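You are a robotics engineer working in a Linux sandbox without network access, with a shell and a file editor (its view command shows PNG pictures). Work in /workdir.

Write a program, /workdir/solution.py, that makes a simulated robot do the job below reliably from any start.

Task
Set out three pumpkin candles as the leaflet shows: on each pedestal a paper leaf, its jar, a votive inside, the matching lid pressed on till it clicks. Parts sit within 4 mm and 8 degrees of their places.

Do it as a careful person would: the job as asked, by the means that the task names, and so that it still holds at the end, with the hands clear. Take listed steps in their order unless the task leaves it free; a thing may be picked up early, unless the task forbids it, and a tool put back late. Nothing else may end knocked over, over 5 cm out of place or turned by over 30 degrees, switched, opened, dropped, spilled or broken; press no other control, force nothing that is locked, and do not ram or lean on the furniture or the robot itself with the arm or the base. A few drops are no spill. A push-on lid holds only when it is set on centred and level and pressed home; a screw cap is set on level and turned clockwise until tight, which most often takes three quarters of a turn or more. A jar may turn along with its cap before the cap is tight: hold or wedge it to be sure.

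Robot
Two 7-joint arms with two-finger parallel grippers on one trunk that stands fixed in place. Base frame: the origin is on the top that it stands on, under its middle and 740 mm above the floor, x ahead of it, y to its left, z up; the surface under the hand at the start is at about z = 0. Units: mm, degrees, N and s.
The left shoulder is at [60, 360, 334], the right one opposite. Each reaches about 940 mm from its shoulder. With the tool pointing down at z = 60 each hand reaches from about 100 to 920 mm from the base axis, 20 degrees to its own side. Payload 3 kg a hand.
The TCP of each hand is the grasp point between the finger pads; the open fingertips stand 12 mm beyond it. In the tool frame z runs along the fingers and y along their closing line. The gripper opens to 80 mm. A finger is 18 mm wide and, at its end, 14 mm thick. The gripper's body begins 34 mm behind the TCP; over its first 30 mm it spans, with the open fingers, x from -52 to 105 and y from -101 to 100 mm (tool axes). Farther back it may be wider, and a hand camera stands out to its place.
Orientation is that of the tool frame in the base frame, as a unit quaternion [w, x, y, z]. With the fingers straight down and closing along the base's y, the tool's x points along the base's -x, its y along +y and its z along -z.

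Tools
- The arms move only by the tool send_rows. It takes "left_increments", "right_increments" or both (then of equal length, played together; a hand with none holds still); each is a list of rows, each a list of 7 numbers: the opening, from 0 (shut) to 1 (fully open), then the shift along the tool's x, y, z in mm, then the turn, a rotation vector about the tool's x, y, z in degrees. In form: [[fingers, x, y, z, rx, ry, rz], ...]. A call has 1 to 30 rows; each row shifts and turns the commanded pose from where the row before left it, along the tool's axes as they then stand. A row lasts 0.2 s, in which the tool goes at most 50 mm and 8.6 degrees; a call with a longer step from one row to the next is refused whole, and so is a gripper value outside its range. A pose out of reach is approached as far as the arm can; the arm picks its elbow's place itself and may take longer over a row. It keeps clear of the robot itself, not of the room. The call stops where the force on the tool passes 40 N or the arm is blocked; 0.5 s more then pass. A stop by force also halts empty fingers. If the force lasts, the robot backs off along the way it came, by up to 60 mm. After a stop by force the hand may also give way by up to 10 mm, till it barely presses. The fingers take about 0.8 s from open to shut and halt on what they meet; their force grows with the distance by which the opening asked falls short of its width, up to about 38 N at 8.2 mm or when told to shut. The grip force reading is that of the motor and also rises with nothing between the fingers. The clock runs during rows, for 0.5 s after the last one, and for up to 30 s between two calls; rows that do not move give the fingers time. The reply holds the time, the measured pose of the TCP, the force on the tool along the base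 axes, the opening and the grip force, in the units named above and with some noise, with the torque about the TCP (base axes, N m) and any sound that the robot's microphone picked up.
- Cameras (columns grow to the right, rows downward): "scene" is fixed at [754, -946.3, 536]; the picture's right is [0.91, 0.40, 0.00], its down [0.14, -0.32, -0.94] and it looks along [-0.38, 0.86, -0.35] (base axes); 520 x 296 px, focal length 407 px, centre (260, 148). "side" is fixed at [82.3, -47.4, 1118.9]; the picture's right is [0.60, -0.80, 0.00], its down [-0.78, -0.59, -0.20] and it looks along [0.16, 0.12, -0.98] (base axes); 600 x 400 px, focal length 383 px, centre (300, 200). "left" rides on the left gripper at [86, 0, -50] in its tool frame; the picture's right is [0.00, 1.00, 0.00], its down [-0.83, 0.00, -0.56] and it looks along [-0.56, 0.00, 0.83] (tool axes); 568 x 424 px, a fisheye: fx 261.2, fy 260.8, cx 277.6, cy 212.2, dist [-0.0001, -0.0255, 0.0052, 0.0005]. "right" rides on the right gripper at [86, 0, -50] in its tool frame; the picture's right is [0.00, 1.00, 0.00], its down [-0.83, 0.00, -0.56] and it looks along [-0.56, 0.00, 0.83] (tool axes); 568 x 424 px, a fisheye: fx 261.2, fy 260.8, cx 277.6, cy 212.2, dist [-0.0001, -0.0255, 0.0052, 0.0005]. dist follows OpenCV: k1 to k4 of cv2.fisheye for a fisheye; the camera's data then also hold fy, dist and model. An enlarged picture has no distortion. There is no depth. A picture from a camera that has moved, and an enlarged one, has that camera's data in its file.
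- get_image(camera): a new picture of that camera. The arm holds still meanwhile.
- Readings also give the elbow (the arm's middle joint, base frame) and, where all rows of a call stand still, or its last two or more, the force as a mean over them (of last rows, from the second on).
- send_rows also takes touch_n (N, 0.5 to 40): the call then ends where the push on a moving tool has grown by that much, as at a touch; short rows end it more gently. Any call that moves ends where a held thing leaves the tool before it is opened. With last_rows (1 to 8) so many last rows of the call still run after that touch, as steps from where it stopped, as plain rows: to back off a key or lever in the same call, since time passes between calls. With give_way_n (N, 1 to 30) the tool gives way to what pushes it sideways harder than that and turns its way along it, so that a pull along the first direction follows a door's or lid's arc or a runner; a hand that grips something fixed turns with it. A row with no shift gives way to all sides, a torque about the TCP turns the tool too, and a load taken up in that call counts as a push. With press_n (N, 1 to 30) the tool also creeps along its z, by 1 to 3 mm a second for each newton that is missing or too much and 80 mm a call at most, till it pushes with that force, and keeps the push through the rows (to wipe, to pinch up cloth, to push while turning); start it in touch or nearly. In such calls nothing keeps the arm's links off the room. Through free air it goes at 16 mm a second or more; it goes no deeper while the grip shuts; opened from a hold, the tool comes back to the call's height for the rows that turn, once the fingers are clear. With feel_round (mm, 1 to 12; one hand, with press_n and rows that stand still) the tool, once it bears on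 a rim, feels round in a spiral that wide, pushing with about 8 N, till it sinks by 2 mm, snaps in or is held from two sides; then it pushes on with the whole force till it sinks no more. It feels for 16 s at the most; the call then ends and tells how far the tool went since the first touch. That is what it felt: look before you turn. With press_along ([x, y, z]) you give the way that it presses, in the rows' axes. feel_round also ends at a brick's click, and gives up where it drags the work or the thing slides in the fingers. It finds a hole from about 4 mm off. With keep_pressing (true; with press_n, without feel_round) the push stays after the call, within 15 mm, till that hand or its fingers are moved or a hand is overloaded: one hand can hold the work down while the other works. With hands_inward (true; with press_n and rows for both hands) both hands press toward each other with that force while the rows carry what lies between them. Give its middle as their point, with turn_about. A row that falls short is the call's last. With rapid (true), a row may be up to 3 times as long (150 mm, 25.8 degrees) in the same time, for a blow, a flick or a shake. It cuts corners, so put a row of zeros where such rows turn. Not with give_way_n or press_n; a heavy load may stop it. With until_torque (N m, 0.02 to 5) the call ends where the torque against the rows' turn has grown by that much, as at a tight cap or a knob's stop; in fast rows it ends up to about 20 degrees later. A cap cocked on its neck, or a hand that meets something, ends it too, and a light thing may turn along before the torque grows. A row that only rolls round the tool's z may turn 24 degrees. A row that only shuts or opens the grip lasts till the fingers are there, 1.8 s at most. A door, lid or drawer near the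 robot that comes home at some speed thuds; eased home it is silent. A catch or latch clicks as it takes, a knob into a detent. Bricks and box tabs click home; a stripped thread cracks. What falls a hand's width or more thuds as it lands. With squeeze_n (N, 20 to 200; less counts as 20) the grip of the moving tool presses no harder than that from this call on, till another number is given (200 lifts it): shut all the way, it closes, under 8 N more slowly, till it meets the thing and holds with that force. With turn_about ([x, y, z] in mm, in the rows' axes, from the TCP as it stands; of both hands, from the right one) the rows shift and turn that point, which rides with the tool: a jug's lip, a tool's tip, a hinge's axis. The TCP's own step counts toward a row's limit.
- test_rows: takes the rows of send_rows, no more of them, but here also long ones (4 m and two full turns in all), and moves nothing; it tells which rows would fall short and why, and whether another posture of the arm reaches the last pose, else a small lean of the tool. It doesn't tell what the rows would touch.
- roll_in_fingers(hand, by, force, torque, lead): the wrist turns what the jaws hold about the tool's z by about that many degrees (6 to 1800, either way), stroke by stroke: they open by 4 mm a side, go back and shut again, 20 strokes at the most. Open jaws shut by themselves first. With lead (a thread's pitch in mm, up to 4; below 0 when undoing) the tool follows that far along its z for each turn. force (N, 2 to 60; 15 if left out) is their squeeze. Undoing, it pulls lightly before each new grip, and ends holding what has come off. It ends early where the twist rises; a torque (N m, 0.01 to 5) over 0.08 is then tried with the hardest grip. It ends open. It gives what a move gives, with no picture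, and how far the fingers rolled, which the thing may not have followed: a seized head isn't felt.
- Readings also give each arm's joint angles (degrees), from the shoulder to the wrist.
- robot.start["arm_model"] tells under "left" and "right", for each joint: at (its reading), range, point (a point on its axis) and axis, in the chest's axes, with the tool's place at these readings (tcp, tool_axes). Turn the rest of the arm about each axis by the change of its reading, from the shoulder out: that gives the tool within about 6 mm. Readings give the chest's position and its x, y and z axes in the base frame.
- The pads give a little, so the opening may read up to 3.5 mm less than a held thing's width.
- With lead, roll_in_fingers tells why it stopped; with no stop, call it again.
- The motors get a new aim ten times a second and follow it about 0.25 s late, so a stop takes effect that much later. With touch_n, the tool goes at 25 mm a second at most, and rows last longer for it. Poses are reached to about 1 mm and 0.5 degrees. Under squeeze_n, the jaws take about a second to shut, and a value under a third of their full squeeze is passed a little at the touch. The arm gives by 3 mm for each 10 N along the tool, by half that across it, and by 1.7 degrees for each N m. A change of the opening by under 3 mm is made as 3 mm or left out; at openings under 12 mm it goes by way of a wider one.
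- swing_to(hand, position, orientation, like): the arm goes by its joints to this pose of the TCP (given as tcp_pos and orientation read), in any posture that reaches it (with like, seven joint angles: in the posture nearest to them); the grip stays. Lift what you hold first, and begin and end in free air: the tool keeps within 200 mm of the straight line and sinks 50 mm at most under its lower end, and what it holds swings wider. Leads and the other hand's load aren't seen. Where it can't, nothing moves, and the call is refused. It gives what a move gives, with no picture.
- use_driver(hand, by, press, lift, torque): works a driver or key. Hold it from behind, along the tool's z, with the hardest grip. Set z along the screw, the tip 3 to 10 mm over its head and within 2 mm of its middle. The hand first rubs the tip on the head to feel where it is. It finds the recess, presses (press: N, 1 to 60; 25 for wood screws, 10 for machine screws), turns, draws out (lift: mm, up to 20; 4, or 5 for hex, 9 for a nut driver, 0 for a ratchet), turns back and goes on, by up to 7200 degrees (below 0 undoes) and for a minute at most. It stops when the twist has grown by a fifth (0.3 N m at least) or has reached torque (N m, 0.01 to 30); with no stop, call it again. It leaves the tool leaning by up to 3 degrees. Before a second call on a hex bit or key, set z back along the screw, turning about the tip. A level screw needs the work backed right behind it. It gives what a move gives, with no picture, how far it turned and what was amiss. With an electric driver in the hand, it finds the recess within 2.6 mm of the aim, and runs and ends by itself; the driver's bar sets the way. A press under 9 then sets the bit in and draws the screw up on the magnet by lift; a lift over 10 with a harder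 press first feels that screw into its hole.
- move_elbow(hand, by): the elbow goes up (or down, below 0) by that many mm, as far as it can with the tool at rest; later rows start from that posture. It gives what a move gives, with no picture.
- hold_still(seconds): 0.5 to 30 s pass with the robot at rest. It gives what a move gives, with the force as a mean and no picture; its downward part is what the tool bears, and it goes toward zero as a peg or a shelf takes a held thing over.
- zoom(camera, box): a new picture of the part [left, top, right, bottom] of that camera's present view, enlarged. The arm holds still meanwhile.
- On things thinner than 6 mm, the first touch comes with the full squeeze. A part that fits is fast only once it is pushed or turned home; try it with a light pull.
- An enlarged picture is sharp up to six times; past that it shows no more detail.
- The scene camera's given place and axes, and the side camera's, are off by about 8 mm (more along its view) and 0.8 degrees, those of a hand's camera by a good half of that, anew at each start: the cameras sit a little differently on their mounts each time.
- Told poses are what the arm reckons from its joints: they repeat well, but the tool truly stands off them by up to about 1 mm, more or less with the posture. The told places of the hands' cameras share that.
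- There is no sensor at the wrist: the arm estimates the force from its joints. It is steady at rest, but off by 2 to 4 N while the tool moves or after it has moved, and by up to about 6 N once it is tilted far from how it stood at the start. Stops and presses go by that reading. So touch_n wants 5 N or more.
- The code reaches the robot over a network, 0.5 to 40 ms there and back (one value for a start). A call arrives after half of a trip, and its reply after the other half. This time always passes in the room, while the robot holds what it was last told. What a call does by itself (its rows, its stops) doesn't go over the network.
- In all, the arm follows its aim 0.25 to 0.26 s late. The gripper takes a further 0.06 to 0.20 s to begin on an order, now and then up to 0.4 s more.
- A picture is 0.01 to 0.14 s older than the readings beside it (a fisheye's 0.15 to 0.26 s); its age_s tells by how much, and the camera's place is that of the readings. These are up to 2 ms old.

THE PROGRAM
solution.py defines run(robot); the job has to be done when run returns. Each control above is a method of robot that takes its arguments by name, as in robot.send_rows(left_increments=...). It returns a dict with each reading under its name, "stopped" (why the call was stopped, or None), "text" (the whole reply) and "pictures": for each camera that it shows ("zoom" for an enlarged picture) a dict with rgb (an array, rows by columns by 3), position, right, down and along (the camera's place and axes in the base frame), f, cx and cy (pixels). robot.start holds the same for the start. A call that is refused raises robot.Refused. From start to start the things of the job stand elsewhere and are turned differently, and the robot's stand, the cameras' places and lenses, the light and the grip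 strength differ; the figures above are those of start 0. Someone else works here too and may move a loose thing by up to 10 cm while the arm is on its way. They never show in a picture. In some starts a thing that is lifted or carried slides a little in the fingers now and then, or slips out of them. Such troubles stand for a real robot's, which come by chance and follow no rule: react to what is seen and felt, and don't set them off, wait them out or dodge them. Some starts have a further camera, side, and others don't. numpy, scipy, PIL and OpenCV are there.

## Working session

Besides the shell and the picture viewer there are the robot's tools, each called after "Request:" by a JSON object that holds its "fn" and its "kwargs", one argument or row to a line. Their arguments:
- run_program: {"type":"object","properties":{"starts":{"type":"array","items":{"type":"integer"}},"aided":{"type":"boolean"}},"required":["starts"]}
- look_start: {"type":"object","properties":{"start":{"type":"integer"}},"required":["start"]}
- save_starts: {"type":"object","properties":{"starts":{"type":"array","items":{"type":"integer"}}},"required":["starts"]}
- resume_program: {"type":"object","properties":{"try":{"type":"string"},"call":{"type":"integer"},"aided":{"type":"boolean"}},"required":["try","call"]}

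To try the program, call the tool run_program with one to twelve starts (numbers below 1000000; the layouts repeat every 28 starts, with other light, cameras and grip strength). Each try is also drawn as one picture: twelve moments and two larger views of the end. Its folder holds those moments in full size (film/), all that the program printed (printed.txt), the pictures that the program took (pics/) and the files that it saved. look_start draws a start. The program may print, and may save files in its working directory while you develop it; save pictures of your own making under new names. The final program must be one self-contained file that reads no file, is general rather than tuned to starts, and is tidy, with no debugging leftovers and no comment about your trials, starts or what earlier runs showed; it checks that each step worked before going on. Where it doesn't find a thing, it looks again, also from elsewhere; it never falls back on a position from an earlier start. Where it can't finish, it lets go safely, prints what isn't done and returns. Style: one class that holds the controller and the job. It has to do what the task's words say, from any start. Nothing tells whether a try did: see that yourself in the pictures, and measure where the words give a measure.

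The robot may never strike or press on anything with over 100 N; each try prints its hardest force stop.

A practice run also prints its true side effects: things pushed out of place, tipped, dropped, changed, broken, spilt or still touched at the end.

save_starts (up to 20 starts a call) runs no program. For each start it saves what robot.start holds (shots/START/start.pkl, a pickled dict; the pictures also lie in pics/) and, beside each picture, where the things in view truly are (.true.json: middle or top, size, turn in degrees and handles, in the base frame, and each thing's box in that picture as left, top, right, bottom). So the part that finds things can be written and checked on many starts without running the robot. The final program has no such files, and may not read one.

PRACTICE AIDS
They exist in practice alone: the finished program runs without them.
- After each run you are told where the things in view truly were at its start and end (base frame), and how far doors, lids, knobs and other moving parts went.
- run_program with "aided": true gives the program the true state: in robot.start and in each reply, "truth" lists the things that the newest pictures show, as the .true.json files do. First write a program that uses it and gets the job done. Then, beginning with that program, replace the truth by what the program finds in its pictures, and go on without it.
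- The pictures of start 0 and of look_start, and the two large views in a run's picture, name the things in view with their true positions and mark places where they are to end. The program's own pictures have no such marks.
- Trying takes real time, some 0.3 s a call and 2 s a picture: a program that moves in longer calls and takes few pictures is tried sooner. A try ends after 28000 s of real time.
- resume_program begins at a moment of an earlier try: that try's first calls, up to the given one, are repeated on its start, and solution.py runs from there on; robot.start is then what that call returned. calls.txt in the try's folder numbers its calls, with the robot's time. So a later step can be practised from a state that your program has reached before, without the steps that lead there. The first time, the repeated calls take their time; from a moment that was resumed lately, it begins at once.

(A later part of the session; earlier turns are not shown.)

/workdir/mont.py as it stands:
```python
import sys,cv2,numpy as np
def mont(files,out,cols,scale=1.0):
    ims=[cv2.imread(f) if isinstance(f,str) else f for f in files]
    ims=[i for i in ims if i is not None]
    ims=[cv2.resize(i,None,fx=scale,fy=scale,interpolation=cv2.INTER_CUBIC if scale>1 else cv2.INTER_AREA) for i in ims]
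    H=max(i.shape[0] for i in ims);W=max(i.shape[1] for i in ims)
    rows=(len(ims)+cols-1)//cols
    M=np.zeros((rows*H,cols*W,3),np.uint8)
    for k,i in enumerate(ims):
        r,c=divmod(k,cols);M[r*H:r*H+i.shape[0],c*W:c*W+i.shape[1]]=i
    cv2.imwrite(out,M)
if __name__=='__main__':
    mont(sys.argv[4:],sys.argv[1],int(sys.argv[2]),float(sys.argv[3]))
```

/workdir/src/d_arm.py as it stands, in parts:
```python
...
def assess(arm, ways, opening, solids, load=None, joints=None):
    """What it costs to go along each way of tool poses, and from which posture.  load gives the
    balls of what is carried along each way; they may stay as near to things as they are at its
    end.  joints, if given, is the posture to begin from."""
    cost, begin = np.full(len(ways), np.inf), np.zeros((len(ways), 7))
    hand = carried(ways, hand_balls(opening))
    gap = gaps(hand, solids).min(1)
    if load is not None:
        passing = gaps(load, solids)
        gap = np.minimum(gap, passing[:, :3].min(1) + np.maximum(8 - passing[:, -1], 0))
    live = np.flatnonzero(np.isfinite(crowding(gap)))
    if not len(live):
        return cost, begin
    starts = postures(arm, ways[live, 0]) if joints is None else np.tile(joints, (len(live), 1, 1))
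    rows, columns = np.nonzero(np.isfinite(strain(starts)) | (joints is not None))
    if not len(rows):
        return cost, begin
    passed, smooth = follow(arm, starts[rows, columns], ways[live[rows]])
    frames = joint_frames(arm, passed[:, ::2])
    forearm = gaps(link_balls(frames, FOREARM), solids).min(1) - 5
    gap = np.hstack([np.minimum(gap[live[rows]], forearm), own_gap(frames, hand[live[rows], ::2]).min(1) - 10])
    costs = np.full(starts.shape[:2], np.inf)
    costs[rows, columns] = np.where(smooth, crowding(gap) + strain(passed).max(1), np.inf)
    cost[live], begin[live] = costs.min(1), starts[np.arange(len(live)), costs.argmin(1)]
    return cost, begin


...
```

```bash
cd /workdir; cat src/e_job.py
```

```text
# ---------------------------------------------------------------- the controller and the job

class CandleSetter:
    """Finds the parts with the hands' cameras and moves them one by one, checking each step.
    One arm works at a time while the other is parked.  A step that goes wrong raises RuntimeError;
    the job then goes on from what is known to be done."""

    TRIES = 10                       # for each part
    NEAR_ENOUGH = (2.2, 4.5)         # mm and degrees by which a part may be seen to miss its place

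    def __init__(self, robot):
        self.robot, self.state = robot, robot.start
        self.random = np.random.default_rng(0)
        self.clicked, self.at_rest = False, False
        chest = shift(*robot.start['chest position'])
        chest[:3, :3] = np.transpose(robot.start['chest axes'])
        self.arms = [Record(name=name, sign=sign, lens=make_view(robot.start['pictures'][name]),
                            shoulder=chest @ shift(*robot.start['arm_model'][name]['point'][1]),
                            mount=np.eye(4), table=None, opening=80, load=None, grip=None)
                     for name, sign in (('left', -1), ('right', 1))]
        for arm in self.arms:
            arm.eye = inv(self.tool(arm)) @ arm.lens.told
        self.active = self.arms[0]
        self.wall, self.raised = 560.0, []
        self.riser = Record(kind=RISER, colour='pale', pose=None, seen=None)
        self.leaflet = Record(kind=LEAFLET, colour='pale', pose=None)
        stacks = [[(p.leaf, p.leaf_colour), (JAR, p.colour), (VOTIVE, 'pale'), (LID, p.colour)] for p in PLAN]
        self.parts = [Record(kind=stack[level][0], colour=stack[level][1], pedestal=pedestal, level=level,
                             pose=None, seen=None, done=False, tries=0, shunned=[])
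                      for level in range(4) for pedestal, stack in zip(PLAN, stacks)]

    # ---- readings and moves

    def call(self, control, **arguments):
        try:
            reply = getattr(self.robot, control)(**arguments)
        except self.robot.Refused as refusal:
            raise RuntimeError(f'{control} was refused: {refusal}') from refusal
        self.clicked |= 'snap' in str(reply.get('heard'))
        if control in ('send_rows', 'swing_to', 'hold_still'):
            self.state, self.at_rest = reply, control == 'hold_still'
        return reply

    def tool(self, arm):
        pose = shift(*self.state[f'{arm.name}_tcp_pos'])
        pose[:3, :3] = Rotation.from_quat(self.state[f'{arm.name}_orientation'], scalar_first=True).as_matrix()
        return pose

    def joints(self, arm):
        return np.array(self.state[f'{arm.name}_joint angles'])

    def width(self, arm):
        return self.state[f'{arm.name}_gripper_width']

    def other(self, arm):
        return self.arms[arm is self.arms[0]]

    def rows(self, arm, poses, stride):
        """Rows that take the tool straight to each pose in turn."""
        rows, tool = [], self.tool(arm)
        for pose in poses:
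            step = step_between(tool, pose)
            count = int(max(size(step[:3]) / stride, size(step[3:]) / 5)) + 1
            for k in range(count):
                axes = nudged(tool, step * k / count)[:3, :3]
                rows.append([arm.opening / 80, *(step.reshape(2, 3) @ axes / count).ravel().tolist()])
            tool = pose
        return {f'{arm.name}_increments': rows}

    def glide(self, arm, poses, stride=20, **options):
        """Goes straight through the poses.  Tells whether something stopped the tool."""
        stopped = self.call('send_rows', **self.rows(arm, poses, stride), **options)['stopped']
        self.check_load(arm)
        return bool(stopped)

    def set_fingers(self, arm, opening, **options):
        arm.opening = opening
        self.call('send_rows', **{f'{arm.name}_increments': [[opening / 80] + [0] * 6]}, **options)

    def check_load(self, arm):
        part = arm.load
        if part and self.width(arm) < 0.55 * part.kind.hold.width:
            part.seen, arm.load = self.tool(arm) @ inv(arm.grip), None
            raise RuntimeError('it slipped out of the fingers')

    def swing(self, arm, posture):
        """Takes the arm to a posture by a route that keeps clear of everything."""
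        if np.abs(self.joints(arm) - posture).max() < 1:
            return
        balls = hand_balls(self.width(arm))
        if arm.load:
            balls = np.vstack([balls, carried(inv(arm.grip), arm.load.kind.balls)])
        unseen = 290 if self.leaflet.pose is None else 170 if self.riser.pose is None else 50
        solids = self.solids(arm, self.joints(self.other(arm))) + placed([TABLE], shift(z=unseen))
        stations = route(arm, self.joints(arm), posture, balls, solids, self.random)
        for start, end in zip(stations, stations[1:]):
            for joints in np.linspace(start, end, int(np.abs(end - start)[:6].max() / 50) + 2)[1:]:
                pose = tool_pose(arm, joints)
                turn = Rotation.from_matrix(pose[:3, :3]).as_quat(scalar_first=True)
                reply = self.call('swing_to', hand=arm.name, position=pose[:3, 3].tolist(),
                                  orientation=turn.tolist(), like=joints.tolist())
                self.check_load(arm)
                if reply['stopped']:
                    raise RuntimeError(f'the arm was stopped: {reply["stopped"]}')

    def park(self, arm):
        if size(step_between(self.tool(arm), tool_pose(arm, PARKED))) > 10:
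            self.swing(arm, PARKED)

    def travel(self, arm, posture):
        self.park(self.other(arm))
        self.active = arm
        self.swing(arm, posture)

    # ---- the room

    def things(self):
        return [thing for thing in [self.riser, self.leaflet] + self.parts if thing.pose is not None]

    def structure(self):
        return POST + [solid for arm in self.arms for solid in placed(BASE, arm.shoulder)]

    def solids(self, arm, others_joints=PARKED, without=None):
        """All that the arm has to keep off."""
        frames = joint_frames(self.other(arm), others_joints)
        balls = np.vstack([link_balls(frames, {**UPPER_ARM, **FOREARM}),
                           carried(frames[-1], np.array([(0, 0, -70, 112.0)]))])
        return ([TABLE, block((-2000, 2000), (self.wall, 2000), (-500, 2000))] + self.structure()
                + [column(x, y, radius, z - radius, z + radius) for x, y, z, radius in balls]
                + [solid for thing in self.things() if thing is not without
                   for solid in placed(thing.kind.solids, thing.pose)])

    def stack(self, part):
        return [other for other in self.parts if other.pedestal is part.pedestal]

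    def goals(self, part):
        """The poses, all alike, in which a part is in its place."""
        place = part.pedestal
        goal = self.riser.pose @ shift(place.x, 0, place.top)
        if part.level == 0:
            goal = goal @ spin(Z, place.turn) @ shift(place.beyond)
        elif part.kind is JAR:
            goal = goal @ shift(z=1)
        else:
            goal[:2, 3] = self.stack(part)[1].pose[:2, 3]
            goal = goal @ shift(z=7 if part.kind is VOTIVE else 42)
        return goal @ part.kind.turns

    def miss(self, part):
        """By how many mm and degrees a part is off its place."""
        step = step_between(nearest(self.goals(part), part.pose), part.pose)
        return size(step[:3]), tilt(part.pose) if part.kind is VOTIVE else size(step[3:])

    # ---- looking

    def view(self, arm, target=None, radius=0):
        """A picture from the hand's camera, enlarged to a radius about the target if that fits in."""
        if not self.at_rest:
            self.call('hold_still', seconds=0.5)
        tool, lens, picture = self.tool(arm), arm.lens, None
        if target is not None:
            lens.pose = tool @ arm.eye
            half = max(47, lens.f[0] * np.arctan2(radius, size(target - lens.pose[:3, 3])))
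            if half < 150:
                u, v = np.clip(project(lens, target), half, np.array(lens.shape[::-1]) - half).tolist()
                box = [u - half, v - half, u + half, v + half]
                picture = self.call('zoom', camera=arm.name, box=[float(edge) for edge in box])['pictures']['zoom']
        if picture is None:
            picture = self.call('get_image', camera=arm.name)['pictures'][arm.name]
        view = make_view(picture, arm.mount, arm.table)
        if arm.table is None:
            view.table = arm.table = table_colour(view)
        hide(view, hand_pieces(self.width(arm)), tool, 0.8)
        hide(view, [bulk(solid) for solid in self.structure()], np.eye(4), 0.3)
        return view

    def hide_thing(self, view, thing, pose):
        large = thing.kind in (RISER, LEAFLET)
        pieces = [bulk(solid) for solid in thing.kind.solids] if large else sum(thing.kind.layers, [])
        hide(view, pieces, pose, 0.6)

    def view_of(self, arm, thing, pose, slack):
        """A picture of a thing that is expected at a pose, with what is in front of it left out."""
        middle = apply(pose, [thing.kind.middle])[0]
        view = self.view(arm, middle, thing.kind.reach * 1.15 + slack)
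        if arm.load and arm.load is not thing:
            self.hide_thing(view, arm.load, self.tool(arm) @ inv(arm.grip))
        for other in self.things():
            higher = other.pose[2, 3] - pose[2, 3]
            nearer = size(view.pose[:3, 3] - middle) - size(view.pose[:3, 3] - apply(other.pose, [other.kind.middle])[0])
            if other is thing or higher < -20 or (higher < 20 and nearer < 0):
                continue
            if other.kind is JAR and size(other.pose[:3, 3] - pose[:3, 3]) < 15:
                view.open *= filled(view, [polygon(view, ring(20, 47.4), other.pose)])
            else:
                self.hide_thing(view, other, other.pose)
        return view

    def find_at(self, arm, part, pose, slack, level=False):
        """The pose of a part that is expected near this one, or None if it is not there."""
        middle = shift(*apply(pose, [part.kind.middle])[0])
        guesses = middle @ spin(Z, np.array([0, -12, 12])) @ inv(middle) @ pose
        found = recognise(self.view_of(arm, part, pose, slack), part.kind, part.colour, guesses, slack, level)
        if found.quality < 0.42 or found.shown < 0.2:
            return None
        return nearest(found.pose @ part.kind.turns, pose)

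    def scan(self, arm, slope):
        """Looks for all missing parts from where the arm stands."""
        wide = self.view(arm)
        for thing in self.things():
            self.hide_thing(wide, thing, thing.pose)
        for colour in ('red', 'green', 'blue', 'orange', 'pale'):
            alike = [part for part in self.parts if part.colour == colour]
            kinds = {id(part.kind): part.kind for part in alike}.values()
            for spot in blobs(wide, colour, slope)[:10]:
                missing = [part for part in alike if part.pose is None]
                if not missing or sample(wide, wide.open, spot[None, None]) < 0.5:
                    continue
                close = self.view(arm, spot, 100)
                found = max((recognise(close, kind, colour, shift(*spot[:2]) @ kind.rests, 26) for kind in kinds),
                            key=lambda result: result.evidence)
                part = next((part for part in missing if part.kind is found.kind), None)
                if part and found.quality > 0.45 and found.shown > 0.5:
                    part.pose = part.seen = found.pose
                    self.hide_thing(wide, part, part.pose)

    def go_and_see(self, arms, poses, extra=0):
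        """Takes one of the arms to the easiest of these tool poses, and returns that arm."""
        choices = []
        for arm in arms:
            cost, begin = assess(arm, poses[:, None], self.width(arm), self.solids(arm) + placed([TABLE], shift(z=70)))
            cost += extra + size(begin - self.joints(arm)) / 150 + (arm is not self.active)
            choices.append((cost.min(), begin[cost.argmin()], arm))
        cost, posture, arm = min(choices, key=lambda choice: choice[0])
        if np.isinf(cost):
            raise RuntimeError('no place to look from')
        self.travel(arm, posture)
        return arm

    def find_large(self, thing, views, poses):
        """Finds the riser or the leaflet, among these poses, in views over the table."""
        kind, hues = thing.kind, [colour_map(view, 'pale') for view in views]
        guesses = locate(views, kind, poses) @ spin(Z, np.array([0, 180] if kind is RISER else [0]))
        found = max((fit(views, hues, kind, guess, (20, 20, 0, 0, 0, 8), (24, 18, 14, 10, 8, 6)) for guess in guesses),
                    key=lambda result: result.evidence)
        if found.quality < 0.15:
            raise RuntimeError(f'the {kind.name} was not found')
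        thing.pose = found.pose

    def find_fixtures(self):
        """Finds the wall, the leaflet and the riser from above, with both cameras."""
        views = []
        for arm in self.arms:
            self.travel(arm, SURVEYING)
            views.append(self.view(arm))
        self.wall = table_edge(views[0]) + 50
        x, y, yaw = lattice(range(440, 800, 14), range(-500, 600, 14), range(-130, -45, 5)).T
        self.find_large(self.leaflet, views, shift(x, y) @ spin(Z, yaw))
        for view in views:
            self.hide_thing(view, self.leaflet, self.leaflet.pose)
        x, y, yaw = lattice(range(100, 660, 16), range(-520, 620, 16), range(0, 180, 6)).T
        self.find_large(self.riser, views, shift(x, y) @ spin(Z, yaw))

    def calibrate(self, arm):
        """Measures the riser, and how the camera sits on the hand, from three unlike sides."""
        views, stood = [], []
        for distance in (320, 210, 210):
            poses = np.vstack([lookouts(apply(self.riser.pose, [(x, 0, 40)])[0], distance, (-5, 15, 30))
                               for x in (-50, 0, 50)])
            apart = [size(step_between(poses, earlier)[:, 3:]) for earlier in stood] or [0]
            self.go_and_see([arm], poses, -np.minimum(np.min(apart, 0), 130) / 30)
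            stood.append(self.tool(arm))
            views.append(self.view_of(arm, self.riser, self.riser.pose, 100))
        hues = [colour_map(view, 'pale') for view in views]
        found = max((fit(views, hues, RISER, guess, (10, 10, 0.3, 0, 0, 3), (16, 12, 9, 6, 4, 3, 2, 2, 1.5),
                         mount_spread=(4, 4, 5, 0.5, 0.5, 0.5))
                     for guess in self.riser.pose @ spin(Z, np.array([0, 180]))), key=lambda result: result.evidence)
        if found.quality < 0.35:
            raise RuntimeError('the riser was not seen clearly')
        self.riser.pose, arm.mount = found.pose, found.mount

    def survey(self):
        for arm in self.arms:
            tool = self.tool(arm)
            self.glide(arm, [shift(z=max(420 - tool[2, 3], 0)) @ tool], 40)
        self.find_fixtures()
        for arm in self.arms[::-1]:
            self.calibrate(arm)
            self.travel(arm, SURVEYING)
            self.scan(arm, 0.9)
        self.raised = [part.pose[:3, 3] for part in self.things() if part.pose[2, 3] > 5]

    def seek(self, part):
        """Looks for a part that is not where it was: first where it was last seen, then from
        above the table, then from lower down all over it."""
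        targets = [] if part.seen is None else [(*part.seen[:2, 3], 20)]
        if targets:
            arm = self.go_and_see(self.arms, lookouts(targets[0], 330, (10, 25, 34)))
            self.scan(arm, 1.2)
        for arm in (self.active, self.other(self.active)):
            if part.pose is None:
                self.travel(arm, SURVEYING)
                self.scan(arm, 1.6)
        if part.pose is None:
            raise RuntimeError('it was not found')

    # ---- planning

    def release_poses(self, part, targets, grips):
        """Where the tool lets go of a part.  The fingers do not fit into a jar: they take a votive
        down until they are just above the rim."""
        tools = targets @ grips
        if part.kind is VOTIVE and targets[..., 2, 3].min() > 20:
            tips = apply(grips, [(-9, 0, 12), (9, 0, 12)])[..., 2].min(-1)
            tools = shift(z=np.maximum(44 - tips, 0)) @ tools
        return tools

    def reach(self, arm, part, contacts, grips, joints=None):
        """The cost of taking or leaving a part at each of these tool poses, and the posture to begin from."""
        ways = approach(contacts)
        load = carried(ways @ inv(grips)[..., None, :, :], part.kind.balls)
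        cost, begin = assess(arm, ways, part.kind.hold.opening, self.solids(arm, without=part), load, joints)
        for other, contact in part.shunned:
            cost += 6.0 * (other is arm) * (size(step_between(contacts, contact)) < 25)
        return cost, begin

    def spots(self, part, rest):
        """Poses at open spots of the table for a part that lies as rest does, and their costs."""
        points = lattice(range(180, 620, 40), range(-440, 480, 40), [20])
        solids = self.solids(self.active, without=part)[1:]
        room = np.min([distance(solid, points) for solid in solids], 0) - part.kind.reach
        cost = np.where(room > 25, np.maximum(1 - room / 110, 0) * 3, np.inf)
        for place in self.raised:
            cost += 4 * np.maximum(1 - size(points - place) / 300, 0)
        cost += size(points[:, :2] - [400, 0]) / 250 + self.random.uniform(0, 0.5, len(points))
        best = [k for k in np.argsort(cost)[:16] if np.isfinite(cost[k])]
        if not best:
            raise RuntimeError('no free spot on the table')
        middle = apply(rest, [part.kind.middle])[0]
        turned = all_round(shift(*-middle[:2]) @ rest, 30)
        return (shift(*points[best, :2].T)[:, None] @ turned).reshape(-1, 4, 4), np.repeat(cost[best], len(turned))

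    def plan(self, part):
        """Chooses the arm and the grip for a part.  If no good grip serves both where it lies and at
        its place, it is first set down at a spot from which one does."""
        hold, period = part.kind.hold, 360 / len(part.kind.turns)
        alike = (hold.lean[:, None] == hold.lean) & ((hold.yaw[:, None] - hold.yaw) % period == 0)
        contacts, releases = part.pose @ hold.grips, self.release_poses(part, self.goals(part)[0], hold.grips)
        steep = np.where(np.abs(contacts[:, 2, 1]) > 0.35, np.inf, 3 * (1 + contacts[:, 2, 2]))
        choices = []
        for arm in self.arms:
            take, begin = self.reach(arm, part, contacts, hold.grips)
            leave = np.where(alike, self.reach(arm, part, releases, hold.grips)[0], np.inf).min(1)
            choices += [Record(arm=arm, grip=grip, posture=posture, take=a, leave=b, spots=None)
                        for grip, posture, a, b in zip(hold.grips, begin, take + hold.cost + steep, leave + hold.cost)]
        takers = sorted((c for c in choices if np.isfinite(c.take)), key=lambda c: c.take)
        leavers = sorted((c for c in choices if np.isfinite(c.leave)), key=lambda c: c.leave)
        if not takers or not leavers:
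            raise RuntimeError('no grip reaches it and its place')
        direct = min(takers, key=lambda c: c.take + c.leave + 0.3 * (c.arm is not self.active))
        if direct.take + direct.leave < takers[0].take + leavers[0].leave + 7:
            return direct
        spots, cost = self.spots(part, np.eye(4))
        onward = np.min([c.leave + self.reach(c.arm, part, spots @ c.grip, c.grip)[0] for c in leavers[:30:6]], 0)
        for choice in takers[:12]:
            if np.isfinite(self.reach(choice.arm, part, spots @ choice.grip, choice.grip)[0] + onward).any():
                choice.spots = spots, cost + onward
                return choice
        if np.isfinite(direct.leave):
            return direct
        takers[0].spots = self.spots(part, part.pose)
        return takers[0]

    # ---- handling

    def descend(self, arm, part, contact, grip):
        """Brings the tool to just above a pose of contact, and returns the way back up."""
        way = approach(contact)
        close = shift(z=7) @ contact
        cost, _ = self.reach(arm, part, contact[None], grip, self.joints(arm))
        verdict = self.call('test_rows', **self.rows(arm, [way[2], contact], 20))
        if np.isinf(cost[0]) or 'every row is in reach' not in verdict['text']:
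            part.shunned.append((arm, contact))
            raise RuntimeError('the way down is not clear')
        if self.glide(arm, [way[2]]) or self.glide(arm, [close], touch_n=8):
            part.shunned.append((arm, contact))
            self.glide(arm, [way[2], way[0]])
            raise RuntimeError('the hand met something on its way down')
        return [way[2], way[0]]

    def pick(self, arm, part, grip, posture):
        hold = part.kind.hold
        self.park(self.other(arm))
        self.set_fingers(arm, hold.opening)
        self.travel(arm, posture)
        expected, part.pose = part.pose, self.find_at(arm, part, part.pose, 14)
        if part.pose is None:
            raise RuntimeError('it is not where it was')
        part.seen = part.pose
        if size(step_between(expected, part.pose)) > 20:
            raise RuntimeError('it lies otherwise than it seemed')
        contact = part.pose @ grip
        way_up = self.descend(arm, part, contact, grip)
        self.glide(arm, [contact], 4, touch_n=8)
        self.set_fingers(arm, 0, squeeze_n=hold.squeeze)
        if abs(self.width(arm) - hold.width) > 2 + 0.12 * hold.width:
            part.shunned.append((arm, contact))
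            self.set_fingers(arm, hold.opening)
            self.glide(arm, way_up)
            raise RuntimeError('the fingers did not close on it')
        arm.load, arm.grip, part.pose = part, inv(part.pose) @ self.tool(arm), None
        self.glide(arm, way_up)

    def measure_grip(self, arm):
        """Looks at how the load sits in the fingers."""
        part = arm.load
        view = self.view_of(arm, part, self.tool(arm) @ inv(arm.grip), 6)
        tool, hue = self.tool(arm), colour_map(view, part.colour)
        slid = [tool @ shift(z=z) @ spin(Y, angle) @ inv(arm.grip) for z in (0, 5) for angle in (0, -10, 10)]
        found = max((fit([view], [hue], part.kind, pose, (3, 0.7, 3, 2, 5, 5), (4, 3, 2, 1.5, 1, 1), tool)
                     for pose in slid), key=lambda result: result.evidence)
        if found.quality < 0.35:
            raise RuntimeError('it is not held as it should be')
        arm.grip = inv(found.pose) @ tool

    def measure_support(self, arm, part):
        """Looks at what the part is to be set on or into."""
        if part.level < 2:
            view = self.view_of(arm, self.riser, self.riser.pose, 100)
            found = fit([view], [colour_map(view, 'pale')], RISER, self.riser.pose, (4, 4, 0, 0, 0, 1.5), (6, 4, 3, 2, 1.5))
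            if found.quality < 0.3:
                raise RuntimeError('the riser is not where it was')
            self.riser.pose = found.pose
        else:
            jar = self.stack(part)[1]
            jar.pose = self.find_at(arm, jar, jar.pose, 8)
            if jar.pose is None:
                jar.done = False
                raise RuntimeError('its jar is not where it was')

    def press(self, arm):
        """Presses a lid straight down until it clicks, feeling for the mouth if need be."""
        down = (-self.tool(arm)[2, :3]).tolist()
        still = {f'{arm.name}_increments': [[0] * 7] * 6}
        for options in ({'press_n': 18}, {'press_n': 26, 'feel_round': 3}):
            if not self.clicked:
                self.call('send_rows', **still, press_along=down, **options)

    def place(self, arm, spots=None):
        """Sets the load in its place, or down at the best of these spots with their costs."""
        part = arm.load
        targets, extra = spots or (self.goals(part), 0)
        cost, begin = self.reach(arm, part, self.release_poses(part, targets, arm.grip), arm.grip)
        best = np.argmin(cost + extra + size(begin - self.joints(arm)) / 300)
        if np.isinf(cost[best]):
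            raise RuntimeError('it cannot be set down from this grip')
        self.travel(arm, begin[best])
        self.measure_grip(arm)
        target = targets[best]
        if spots is None:
            self.measure_support(arm, part)
            target = self.goals(part)[best]
        contact = self.release_poses(part, target, arm.grip)
        self.clicked = False
        way_up = self.descend(arm, part, contact, arm.grip)
        hovers = part.kind is VOTIVE and spots is None
        self.glide(arm, [shift(z=3) @ contact], 4, touch_n=6) or self.glide(
            arm, [shift(z=0 if hovers else -5) @ contact], 2, touch_n=6)
        if part.kind is LID and spots is None:
            self.press(arm)
        arm.load, part.seen = None, target
        self.set_fingers(arm, part.kind.hold.opening)
        self.glide(arm, way_up)
        part.pose = self.find_at(arm, part, target, 8, level=tilt(target) < 5)
        if part.pose is None:
            raise RuntimeError('it is not where it was set down')
        if spots is None:
            self.judge(part)

    def judge(self, part):
        off, turned = self.miss(part)
        if part.kind is LID:
            part.done = self.clicked
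        elif part.kind is VOTIVE:
            part.done = True
        else:
            part.done = off < self.NEAR_ENOUGH[0] and turned < self.NEAR_ENOUGH[1]
        if not part.done:
            raise RuntimeError(f'it sits {off:.1f} mm and {turned:.0f} degrees off its place')

    # ---- the job

    def describe(self, part):
        colour = {'pale': 'white'}.get(part.colour, part.colour)
        if part.kind is VOTIVE:
            return 'votive for the ' + self.describe(self.stack(part)[1])
        return f'{colour} {part.kind.name}'

    def next_part(self):
        """All leaves come first, then the jars, the votives and the lids."""
        due = [part for part in self.parts if not part.done and part.tries < self.TRIES
               and all(below.done for below in self.stack(part)[:part.level])]
        return min(due, key=lambda part: (part.level, part.tries // 3), default=None)

    def advance(self, part):
        """Takes a part one move nearer to its place."""
        for arm in self.arms:
            if arm.load:
                self.place(arm, self.spots(arm.load, np.eye(4)))
        if part.pose is None:
            self.seek(part)
        choice = self.plan(part)
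        self.pick(choice.arm, part, choice.grip, choice.posture)
        self.place(choice.arm, choice.spots)

    def run(self):
        self.survey()
        while part := self.next_part():
            part.tries += 1
            try:
                self.advance(part)
            except RuntimeError as setback:
                print(f'{self.describe(part)}: {setback}')
        self.park(self.active)
        undone = [self.describe(part) for part in self.parts if not part.done]
        print('Not done: ' + ', '.join(undone) if undone else 'All three candles are set out.')


def run(robot):
    CandleSetter(robot).run()
```

```bash
cd /workdir; cat t_plan.py lib.py tr.py; ls runs; cat solution.py | head -60
```

```text
from lib import *
from tr import truth
class Fake:
    Refused=KeyError
    def __init__(s,st):s.start=st;s.st={k:v for k,v in st.items() if k!='pictures'};s.st['stopped']=None;s.t=0;s.n=0
    def set(s,arm,q):
        T=tool_pose(arm,q);h=arm.name;s.st={**s.st,h+'_joint angles':list(q),h+'_tcp_pos':list(T[:3,3]),h+'_orientation':list(Rotation.from_matrix(T[:3,:3]).as_quat(scalar_first=True))}
    def swing_to(s,hand,position,orientation,like):
        arm=s.c.arms[hand=='right'];s.t+=.7+np.abs(s.c.joints(arm)-like).max()/35;s.n+=1;s.set(arm,np.array(like));return s.st
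    def test_rows(s,**k):return {'text':'every row is in reach'}
    def send_rows(s,**k):
        for arm in s.c.arms:
            rows=k.get(arm.name+'_increments')
            if not rows:continue
            T=s.c.tool(arm);W=[]
            for r in rows:T=T@nudged(np.eye(4),np.array(r[1:],float));W.append(T)
            q,ok=follow(arm,s.c.joints(arm)[None],np.array(W)[None]);s.set(arm,q[0,-1]);s.t+=.5+.2*len(rows)
            s.st[arm.name+'_gripper_width']=max(rows[-1][0]*80,s.w)
            if 'press_n' in k:s.c.clicked=True
        return s.st
class Sim(CandleSetter):
    def survey(c):
        for t in c.T:
            k,col=kind_of(t['name'])
            if k is None:continue
            P=shift(*t['centre'][:2],max(0,t['centre'][2]-14) if k.name=='leaf' else 0)@spin(Z,t['yaw'])
            if k.name=='leaf':P=P@shift(3.5)
            if k is JAR and t['tilt']>45:P=shift(*t['centre'][:2])@spin(Z,-70)@shift(-24,0,27)@spin(Y,87)@spin(Z,18)
            th=next(x for x in [c.riser,c.leaflet]+c.parts if x.kind is k and x.colour==col and x.pose is None);th.pose=P
        c.wall=c.riser.pose[1,3]+ 700 if c.riser.pose[1,3]>0 else 582
        for p in c.parts:
            if p.pose is None:p.pose=c.goals(p)[0];p.done=True
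        c.raised=[p.pose[:3,3] for p in c.things() if p.pose[2,3]>5]
        for a in c.arms:c.robot.set(a,PARKED)
    def find_at(c,arm,part,pose,slack,level=False):return pose
    def measure_grip(c,arm):pass
    def measure_support(c,arm,part):pass
    def plan(c,part):
        r=super().plan(part);c.robot.w=part.kind.hold.width
        l=np.degrees(np.arccos(np.clip(-r.grip[2,2],-1,1)))
        c.log.append(f"{c.describe(part)[:3]}{part.kind.name[0].upper()}:{r.arm.name[0]}{l:.0f}"+(f"/{r.take:.0f}+{r.leave:.0f}" if r.spots is None else f"/{r.take:.0f}>>"));return r
for s in map(int,sys.argv[1:]):
    f=Fake(pickle.load(open(f'shots/{s}/start.pkl','rb')));c=f.c=Sim(f);c.T=truth(s);c.log=[];t=time.time();print('==',s,end=' ');c.run()
    print('  ',' '.join(c.log),f'| cpu {time.time()-t:.0f} robot {f.t:.0f} swings {f.n}',flush=True)
import time,sys,glob,pickle,json
SRC=''.join(open(f'/workdir/src/{n}.py').read() for n in('a_head','b_vision','c_things','d_arm','e_job'))
exec(compile(SRC,'/workdir/v/all.py','exec'));open('/workdir/v/all.py','w').write(SRC)
np.set_printoptions(suppress=True,precision=1,linewidth=200)
from mont import mont
def kind_of(n):
    col={'white':'pale','votive':'pale','grey':'pale','candle':'pale'}.get(n.split()[0],n.split()[0]);w=n.split()[-1]
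    if w=='rest':return None,None
    return {'jar':JAR,'lid':LID,'candle':VOTIVE,'riser':RISER,'leaflet':LEAFLET}.get(w) or {'red':MAPLE,'orange':OAK,'green':BIRCH}[col],col
def draw(rgb,v,kind,pose,im=None,col=(0,255,0)):
    im=rgb[:,:,::-1].copy() if im is None else im;cam=aimed(v,apply(pose,[kind.middle])[0],kind.reach*1.8,kind.reach/100)
    for u in np.clip(project(v,contour(cam,kind,pose,5).points),-1e3,2e3):cv2.circle(im,(int(u[0]*16),int(u[1]*16)),14,col,-1,shift=4)
    return im
import json,glob,pickle,sys
def truth(s):
    out=[]
    for f in sorted(glob.glob(f'shots/{s}/pics/*.true.json')):
        for t in json.load(open(f))['things']:
            if not any(o['name']==t['name'] and o['centre']==t['centre'] for o in out): out.append(t)
    return sorted(out,key=lambda t:t['name'].split()[::-1])
if __name__=='__main__':
  for s in map(int,sys.argv[1:]):
    d=pickle.load(open(f'shots/{s}/start.pkl','rb'))
    print('==',s,list(d['pictures']),d['left_tcp_pos'],d['right_tcp_pos'],d['chest position'])
    print('; '.join(f"{t['name'].split()[0][:3]}{t['name'].split()[-1][:4]} {[int(c) for c in t['centre']]} y{int(t['yaw'])}"+(f" T{t['tilt']}" if t['tilt'] else '')+(f" {t['size']}" if 'riser' in t['name'] and t['size']!=[370,110,75] else '') for t in truth(s)))
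003_start7
004_start0
005_start0
006_start0
007_start20
008_start25
009_start10
009_start19
009_start4
010_start28
010_start31
010_start34
010_start35
010_start37
010_start39
010_start40
010_start43
010_start45
010_start48
010_start51
010_start54
import sys; sys.path.insert(0,'/workdir')
from base import *
import base; base.print=lambda *a:None
def run(robot):
    b=B(robot);out={'start':{k:v for k,v in robot.start.items() if k!='pictures'}}
    T=list(robot.start['truth'])
    def add(r):
        for t in r.get('truth',[]):
            if not any(o['name']==t['name'] and np.linalg.norm(np.subtract(o['centre'],t['centre']))<5 for o in T):T.append(t)
    for h in('left','right'):
        p,R=b.pose(h);b.send(h,b.rows(h,[p[0],p[1],420],R))
    for h,y in(('left',300),('right',-300)):
        R=Ry(80-55.9)@DOWN;swing(b,h,np.array([380,y,600])-R@CAM,R)
    out['state']=robot.hold_still(seconds=.5);cams={}
    for h in('left','right'):
        r=robot.get_image(camera=h);add(r);out[h]=cams[h]=r['pictures'][h]
    rng=np.random.default_rng(0);out['zooms']=[]
    def zoom(h,p,rad,t):
        c=cams[h];u=project(c,p);w=max(47,rad/np.linalg.norm(p-c['position'])*c['f'])
        u=np.clip(u,w,[568-w,424-w])
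        r=robot.zoom(camera=h,box=[float(x) for x in(u[0]-w,u[1]-w,u[0]+w,u[1]+w)]);out['zooms'].append((h,t,p,r['pictures']['zoom']))
    for t in T:
        p=np.array(t['centre'])
        if 'riser' in t['name']:
            for h in cams:zoom(h,p,240,t)
        elif 'leaflet' in t['name'] or 'rest' in t['name']:continue
        else:zoom('left' if p[1]>0 else 'right',p+[*rng.normal(size=2)*7,0],90,t)
    out['truth']=T
    pickle.dump(out,open('survey.pkl','wb'))
```

View /workdir/start0/pics/000_scene.png

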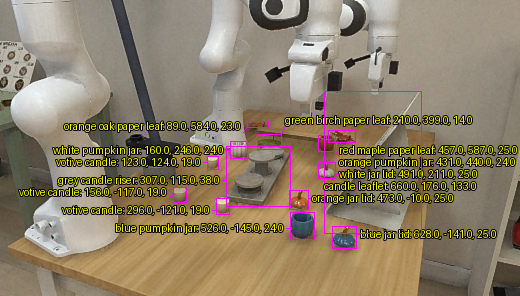

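```bash
cd /workdir; export OMP_NUM_THREADS=1; (timeout 250 python t_plan.py 2 3 6 | awk '!s[$0]++' > /tmp/a.txt &  timeout 250 python t_plan.py 7 9 12 | awk '!s[$0]++' > /tmp/b.txt; wait); cat /tmp/a.txt /tmp/b.txt; python tr.py 2 3 7
```

```text
== 2 white jar: it cannot be set down from this grip
white jar: it cannot be set down from this grip
orange jar: it cannot be set down from this grip
blue jar: it cannot be set down from this grip
Not done: white jar, orange jar, blue jar, votive for the white jar, votive for the orange jar, votive for the blue jar, white lid, orange lid, blue lid
   redL:l0/0+2 greL:l0/1+1 oraL:l0/1+1 whiJ:r30/4+2 | cpu 6 robot 84 swings 18
== 3 orange jar: it cannot be set down from this grip
votive for the orange jar: it cannot be set down from this grip
All three candles are set out.
   redL:l0/0+1 greL:l15/1+1 oraL:l0/4+3 whiJ:l0/0+0 oraJ:r15/2+1 oraJ:r0/0+1 bluJ:r15/2+1 votV:l0/1+2 votV:r15/1+3 votV:r0/1+3 votV:l15/1+2 whiL:l0/2+0 oraL:l0/1+1 bluL:r0/1+0 | cpu 9 robot 316 swings 63
== 6 votive for the orange jar: it cannot be set down from this grip
votive for the blue jar: it cannot be set down from this grip
white lid: it cannot be set down from this grip
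Not done: votive for the orange jar, votive for the blue jar, white lid, orange lid, blue lid
   redL:l0/1+1 greL:r0/1+1 oraL:r15/1+2 whiJ:r0/0+0 oraJ:l0/1+1 bluJ:l0/1+0 votV:l15/3+2 votV:r15/1+3 | cpu 8 robot 164 swings 33
== 7 orange jar: it cannot be set down from this grip
orange jar: it cannot be set down from this grip
blue jar: it cannot be set down from this grip
votive for the white jar: it cannot be set down from this grip
Not done: orange jar, blue jar, votive for the white jar, votive for the orange jar, votive for the blue jar, white lid, orange lid, blue lid
   redL:l0/0+1 greL:r0/1+1 oraL:r0/1+1 whiJ:r0/1+0 oraJ:r15/1+1 | cpu 6 robot 100 swings 19
== 9 white jar: it cannot be set down from this grip
white jar: it cannot be set down from this grip
Not done: white jar, orange jar, blue jar, votive for the white jar, votive for the orange jar, votive for the blue jar, white lid, orange lid, blue lid
   redL:l15/1+1 greL:l0/1+1 oraL:l15/2+4 whiJ:l30/3+2 | cpu 5 robot 83 swings 19
== 12 white jar: it cannot be set down from this grip
votive for the orange jar: it cannot be set down from this grip
votive for the blue jar: it cannot be set down from this grip
Not done: votive for the white jar, votive for the orange jar, votive for the blue jar, white lid, orange lid, blue lid
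   redL:l0/0+1 greL:l0/1+1 oraL:l15/1+1 whiJ:r15/3+2 oraJ:l15/3+1 bluJ:l45/5+3 whiJ:r0/0+1 votV:l15/2+2 | cpu 9 robot 174 swings 42
== 2 ['scene', 'right', 'left', 'side'] [626.5, 210.7, 339.6] [500.6, -344.3, 298.6] [0.0, 0.0, 333.8]
votcand [113, -4, 19] y142; votcand [299, -81, 19] y-73; votcand [434, -257, 19] y-125; blujar [481, 179, 24] y172; orajar [93, 211, 24] y13; whijar [223, 429, 24] y-88; greleaf [444, 521, 30] y-106; redleaf [596, 542, 23] y-9 T10; oraleaf [321, 642, 22] y-79 T10; canleaf [663, 213, 133] y-88; blulid [377, -120, 25] y44; oralid [243, -198, 25] y-51; whilid [510, -146, 25] y-160; grerise [338, 177, 38] y-91
== 3 ['scene', 'right', 'left', 'side'] [547.6, 218.4, 336.2] [614.0, -197.2, 331.3] [0.0, 0.1, 333.9]
votcand [146, -63, 19] y23; votcand [249, 245, 19] y144; votcand [297, -167, 19] y-78; blujar [134, 16, 24] y176; orajar [135, 220, 24] y-59; whijar [280, -68, 24] y-98; greleaf [467, 472, 30] y-93; redleaf [649, 500, 27] y16 T13; oraleaf [292, 486, 28] y-111 T16; canleaf [671, 103, 133] y-93; blulid [512, -173, 25] y173; oralid [345, -293, 25] y165; whilid [410, -77, 25] y-83; learest [471, 477, 8] y-95; grerise [389, 186, 38] y81
== 7 ['scene', 'right', 'left', 'side'] [525.2, -28.2, 337.8] [367.0, -531.4, 346.9] [-0.0, 0.0, 334.1]
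votcand [213, -292, 19] y-137; votcand [268, -513, 19] y27; votcand [491, -317, 19] y135; blujar [89, -136, 24] y103; orajar [191, -17, 24] y-7; whijar [490, -62, 24] y-88; greleaf [320, 190, 26] y5 T16; redleaf [479, 331, 22] y105 T10; oraleaf [158, 140, 14] y-125; canleaf [673, -166, 133] y-94; blulid [215, -388, 25] y52; oralid [376, -413, 25] y-20; whilid [455, -182, 25] y-3; learest [382, 238, 8] y-83; grerise [348, -133, 38] y-92
```

```bash
cd /workdir; sed -i 's/cost\[live\], begin\[live\] = costs.min(1), starts\[np.arange(len(live)), costs.argmin(1)\]/cost[live], begin[live] = costs.min(1), np.nan_to_num(starts[np.arange(len(live)), costs.argmin(1)])/' src/d_arm.py; export OMP_NUM_THREADS=1; (timeout 550 python t_plan.py $(seq 0 13) | awk '!s[$0]++' > /tmp/a.txt &  timeout 550 python t_plan.py $(seq 14 27) | awk '!s[$0]++' > /tmp/b.txt; wait); cat /tmp/a.txt /tmp/b.txt
```

```text
== 0 All three candles are set out.
   redL:l15/1+1 greL:l45/5+3 oraL:l45/6+4 whiJ:r15/3+1 oraJ:l0/0+0 bluJ:r0/0+0 votV:r0/1+2 votV:l0/1+2 votV:l15/2+2 whiL:r0/2+0 oraL:r15/1+0 bluL:r15/2+1 | cpu 7 robot 277 swings 60
== 1 All three candles are set out.
   redL:l15/1+1 greL:l15/1+1 oraL:r45/8+4 whiJ:r0/1+1 oraJ:r0/1+0 bluJ:r15/1+1 votV:r0/1+3 votV:l0/1+2 votV:l15/1+2 whiL:r0/1+1 oraL:r15/2+1 bluL:r0/1+2 | cpu 6 robot 259 swings 50
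== 2 All three candles are set out.
   redL:l0/0+2 greL:l0/1+1 oraL:l0/1+1 whiJ:r30/4+2 oraJ:r28/3+2 bluJ:r0/1+0 votV:l28/3+4 votV:l15/1+2 votV:r0/0+2 whiL:r0/0+1 oraL:l0/1+0 bluL:r0/1+0 | cpu 6 robot 270 swings 54
== 3 All three candles are set out.
   redL:l0/0+1 greL:l15/1+1 oraL:l0/4+3 whiJ:l0/0+0 oraJ:r15/2+1 bluJ:r15/2+1 votV:l0/1+2 votV:r15/1+3 votV:l15/1+2 whiL:l0/2+0 oraL:l0/1+1 bluL:r0/1+0 | cpu 7 robot 277 swings 53
== 4 All three candles are set out.
   redL:l15/1+1 greL:l0/1+1 oraL:l30/4+1 whiJ:r60/10>> whiJ:r0/0+1 oraJ:r0/1+0 bluJ:r0/1+0 votV:r0/1+3 votV:l15/1+2 votV:l15/1+2 whiL:r0/1+1 oraL:r0/1+0 bluL:l15/1+1 | cpu 8 robot 294 swings 68
== 5 blue lid: no grip reaches it and its place
blue lid: no grip reaches it and its place
Not done: blue lid
   redL:l0/0+1 greL:l15/2+1 oraL:l15/2+1 whiJ:r0/1+1 oraJ:r0/1+0 bluJ:r0/0+0 votV:r0/0+3 votV:r15/1+2 votV:r15/1+2 whiL:l0/1+1 oraL:r0/0+0 | cpu 10 robot 224 swings 44
== 6 All three candles are set out.
   redL:l0/1+1 greL:r0/1+1 oraL:r15/1+2 whiJ:r0/0+0 oraJ:l0/1+1 bluJ:l0/1+0 votV:l15/3+2 votV:r15/1+3 votV:r15/1+2 whiL:r15/4+0 oraL:l0/2+1 bluL:r15/3+1 | cpu 6 robot 261 swings 50
== 7 All three candles are set out.
   redL:l0/0+1 greL:r0/1+1 oraL:r0/1+1 whiJ:r0/1+0 oraJ:r15/1+1 bluJ:l0/1+0 votV:l0/2+2 votV:r30/2+2 votV:r15/1+2 whiL:r0/4+0 oraL:r30/2+4 bluL:l15/3+1 | cpu 6 robot 256 swings 50
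== 8 All three candles are set out.
   redL:l15/2+1 greL:l0/1+0 oraL:l45/6+3 whiJ:r0/1+1 oraJ:r0/1+0 bluJ:r15/2+1 votV:r0/1+2 votV:l15/2+2 votV:r15/1+2 whiL:r0/3+2 oraL:l0/2+0 bluL:r0/0+0 | cpu 6 robot 260 swings 55
== 9 All three candles are set out.
   redL:l15/1+1 greL:l0/1+1 oraL:l15/2+4 whiJ:l30/3+2 oraJ:r15/3+1 bluJ:l15/1+1 votV:r0/0+3 votV:r15/1+2 votV:l30/3+2 whiL:r15/3>> whiL:r0/1+1 oraL:r15/1+1 bluL:r0/1+0 | cpu 9 robot 294 swings 66
== 10 orange leaf: no grip reaches it and its place
orange leaf: no grip reaches it and its place
orange jar: no grip reaches it and its place
Not done: orange leaf, orange jar, blue jar, votive for the orange jar, votive for the blue jar, orange lid, blue lid
   redL:r0/1+1 greL:r0/1+1 whiJ:l15/3+1 votV:l0/1+2 whiL:r60/7+6 | cpu 8 robot 112 swings 25
== 11 All three candles are set out.
   redL:r30/3+3 greL:l0/1+1 oraL:l15/1+1 whiJ:l15/1+1 oraJ:l0/0+0 bluJ:l0/1+0 votV:r15/2+2 votV:r15/1+2 votV:r0/1+2 whiL:r0/1+0 oraL:l0/1+0 bluL:l0/1+0 | cpu 7 robot 259 swings 51
== 12 All three candles are set out.
   redL:l0/0+1 greL:l0/1+1 oraL:l15/1+1 whiJ:r15/3+2 oraJ:l15/3+1 bluJ:l45/5+3 votV:l15/2+2 votV:l0/1+2 votV:l15/2+2 whiL:l15/1+2 oraL:r0/0+0 bluL:r0/1+0 | cpu 6 robot 253 swings 49
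== 13 All three candles are set out.
   redL:l15/1+1 greL:l15/1+1 oraL:l15/1+1 whiJ:l28/5+2 oraJ:l30/2+1 bluJ:r0/1+1 votV:r0/1+3 votV:r0/0+2 votV:r0/0+2 whiL:r0/0+1 oraL:l0/1+0 bluL:r0/1+2 | cpu 6 robot 259 swings 49
== 14 All three candles are set out.
   redL:l0/1+1 greL:l0/1+0 oraL:r0/5+1 whiJ:r15/2+1 oraJ:l15/1+1 bluJ:r0/1+0 votV:r0/1+2 votV:l0/1+2 votV:r15/3+2 whiL:l30/3+3 oraL:l0/1+0 bluL:l0/1+0 | cpu 6 robot 278 swings 61
== 15 All three candles are set out.
   redL:l15/2+2 greL:l45/4+6 oraL:l45/8+5 whiJ:r28/3+2 oraJ:r15/3+1 bluJ:l30/2+2 votV:r15/3+3 votV:r0/1+3 votV:r15/1+2 whiL:r0/1+0 oraL:r0/1+1 bluL:r0/0+1 | cpu 6 robot 281 swings 64
== 16 All three candles are set out.
   redL:l0/1+1 greL:l0/1+0 oraL:r15/7+3 whiJ:r0/1+0 oraJ:r15/2+1 bluJ:l0/1+0 votV:r15/1+2 votV:r30/3+2 votV:l15/1+2 whiL:r0/0+0 oraL:r0/1+0 bluL:r0/1+1 | cpu 7 robot 264 swings 52
== 17 All three candles are set out.
   redL:l0/1+1 greL:l0/1+1 oraL:l15/1+3 whiJ:l15/1+1 oraJ:r0/3+0 bluJ:r15/3+1 votV:l15/1+3 votV:l15/1+2 votV:r0/0+3 whiL:r15/1+3 oraL:l0/1+1 bluL:r0/1+1 | cpu 7 robot 278 swings 54
== 18 All three candles are set out.
   redL:l15/1+2 greL:l15/1+1 whiJ:r0/1+1 oraJ:l0/0+0 bluJ:r0/1+0 votV:r0/0+3 votV:r15/1+2 votV:r15/1+2 whiL:r15/4+2 oraL:r15/1+0 bluL:r15/1+1 | cpu 6 robot 233 swings 48
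== 19 votive for the blue jar: no grip reaches it and its place
votive for the blue jar: no grip reaches it and its place
Not done: votive for the blue jar, blue lid
   redL:l45/5+5 greL:l15/3+3 oraL:l45/6+3 whiJ:r30/3+3 oraJ:r30/6+2 bluJ:r0/1+0 votV:r15/1+5 votV:r0/0+2 whiL:r28/5+4 oraL:r0/1+1 | cpu 8 robot 231 swings 54
== 20 All three candles are set out.
   redL:l0/1+1 greL:l0/1+1 oraL:l15/1+1 whiJ:r0/1+1 oraJ:r15/3+1 bluJ:r0/0+0 votV:r0/1+3 votV:l0/1+2 votV:r0/0+2 whiL:r0/1+1 oraL:l15/2+0 bluL:r15/1+1 | cpu 6 robot 264 swings 57
== 21 All three candles are set out.
   redL:l15/1+1 greL:l15/2+1 oraL:l30/2+1 whiJ:r15/1+1 oraJ:l0/1+0 bluJ:l15/1+1 votV:l15/1+3 votV:l0/0+2 votV:l15/1+2 whiL:r0/0+1 oraL:r0/1+0 bluL:r0/0+0 | cpu 6 robot 241 swings 47
== 22 orange leaf: no grip reaches it and its place
orange leaf: no grip reaches it and its place
Not done: orange leaf, blue jar, votive for the blue jar, blue lid
   redL:l0/0+1 greL:l15/1+1 whiJ:l15/1+1 oraJ:r28/3+2 votV:r0/0+2 votV:r15/1+2 whiL:r0/2+0 oraL:r15/1+0 | cpu 6 robot 163 swings 31
== 23 orange leaf: no grip reaches it and its place
   redL:l0/0+2 greL:r15/2+1 whiJ:l0/0+1 oraJ:l15/3+1 votV:r30/2+3 votV:r15/1+2 whiL:r30/3+4 oraL:r0/1+3 | cpu 5 robot 175 swings 37
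== 24 All three candles are set out.
   redL:l15/1+1 greL:l15/1+1 oraL:l30/3+3 whiJ:r15/2+1 oraJ:l0/0+0 bluJ:r15/2+1 votV:r15/2+3 votV:r0/0+2 votV:r15/2+2 whiL:r28/6+7 oraL:r0/1+0 bluL:r0/6+2 | cpu 6 robot 258 swings 49
== 25 All three candles are set out.
   redL:l15/1+1 greL:l0/1+1 oraL:l30/4+1 whiJ:r15/3+2 oraJ:l0/0+0 bluJ:l15/1+1 votV:r0/0+3 votV:r0/0+2 votV:r15/1+2 whiL:r0/1+1 oraL:l0/1+0 bluL:r0/2+0 | cpu 6 robot 276 swings 62
== 26 All three candles are set out.
   redL:l0/0+3 greL:l0/1+1 oraL:l30/3+3 whiJ:l30/2+1 oraJ:r0/1+0 bluJ:r0/1+0 votV:r0/2+3 votV:r15/3+2 votV:r0/1+2 whiL:r0/1+1 oraL:r0/1+0 bluL:r0/0+2 | cpu 6 robot 252 swings 44
== 27 orange leaf: no grip reaches it and its place
   redL:l15/1+1 greL:l0/1+1 whiJ:l15/1+1 oraJ:r0/1+0 votV:r0/1+3 votV:l0/1+2 whiL:r15/2+2 oraL:r0/0+0 | cpu 7 robot 178 swings 41
```

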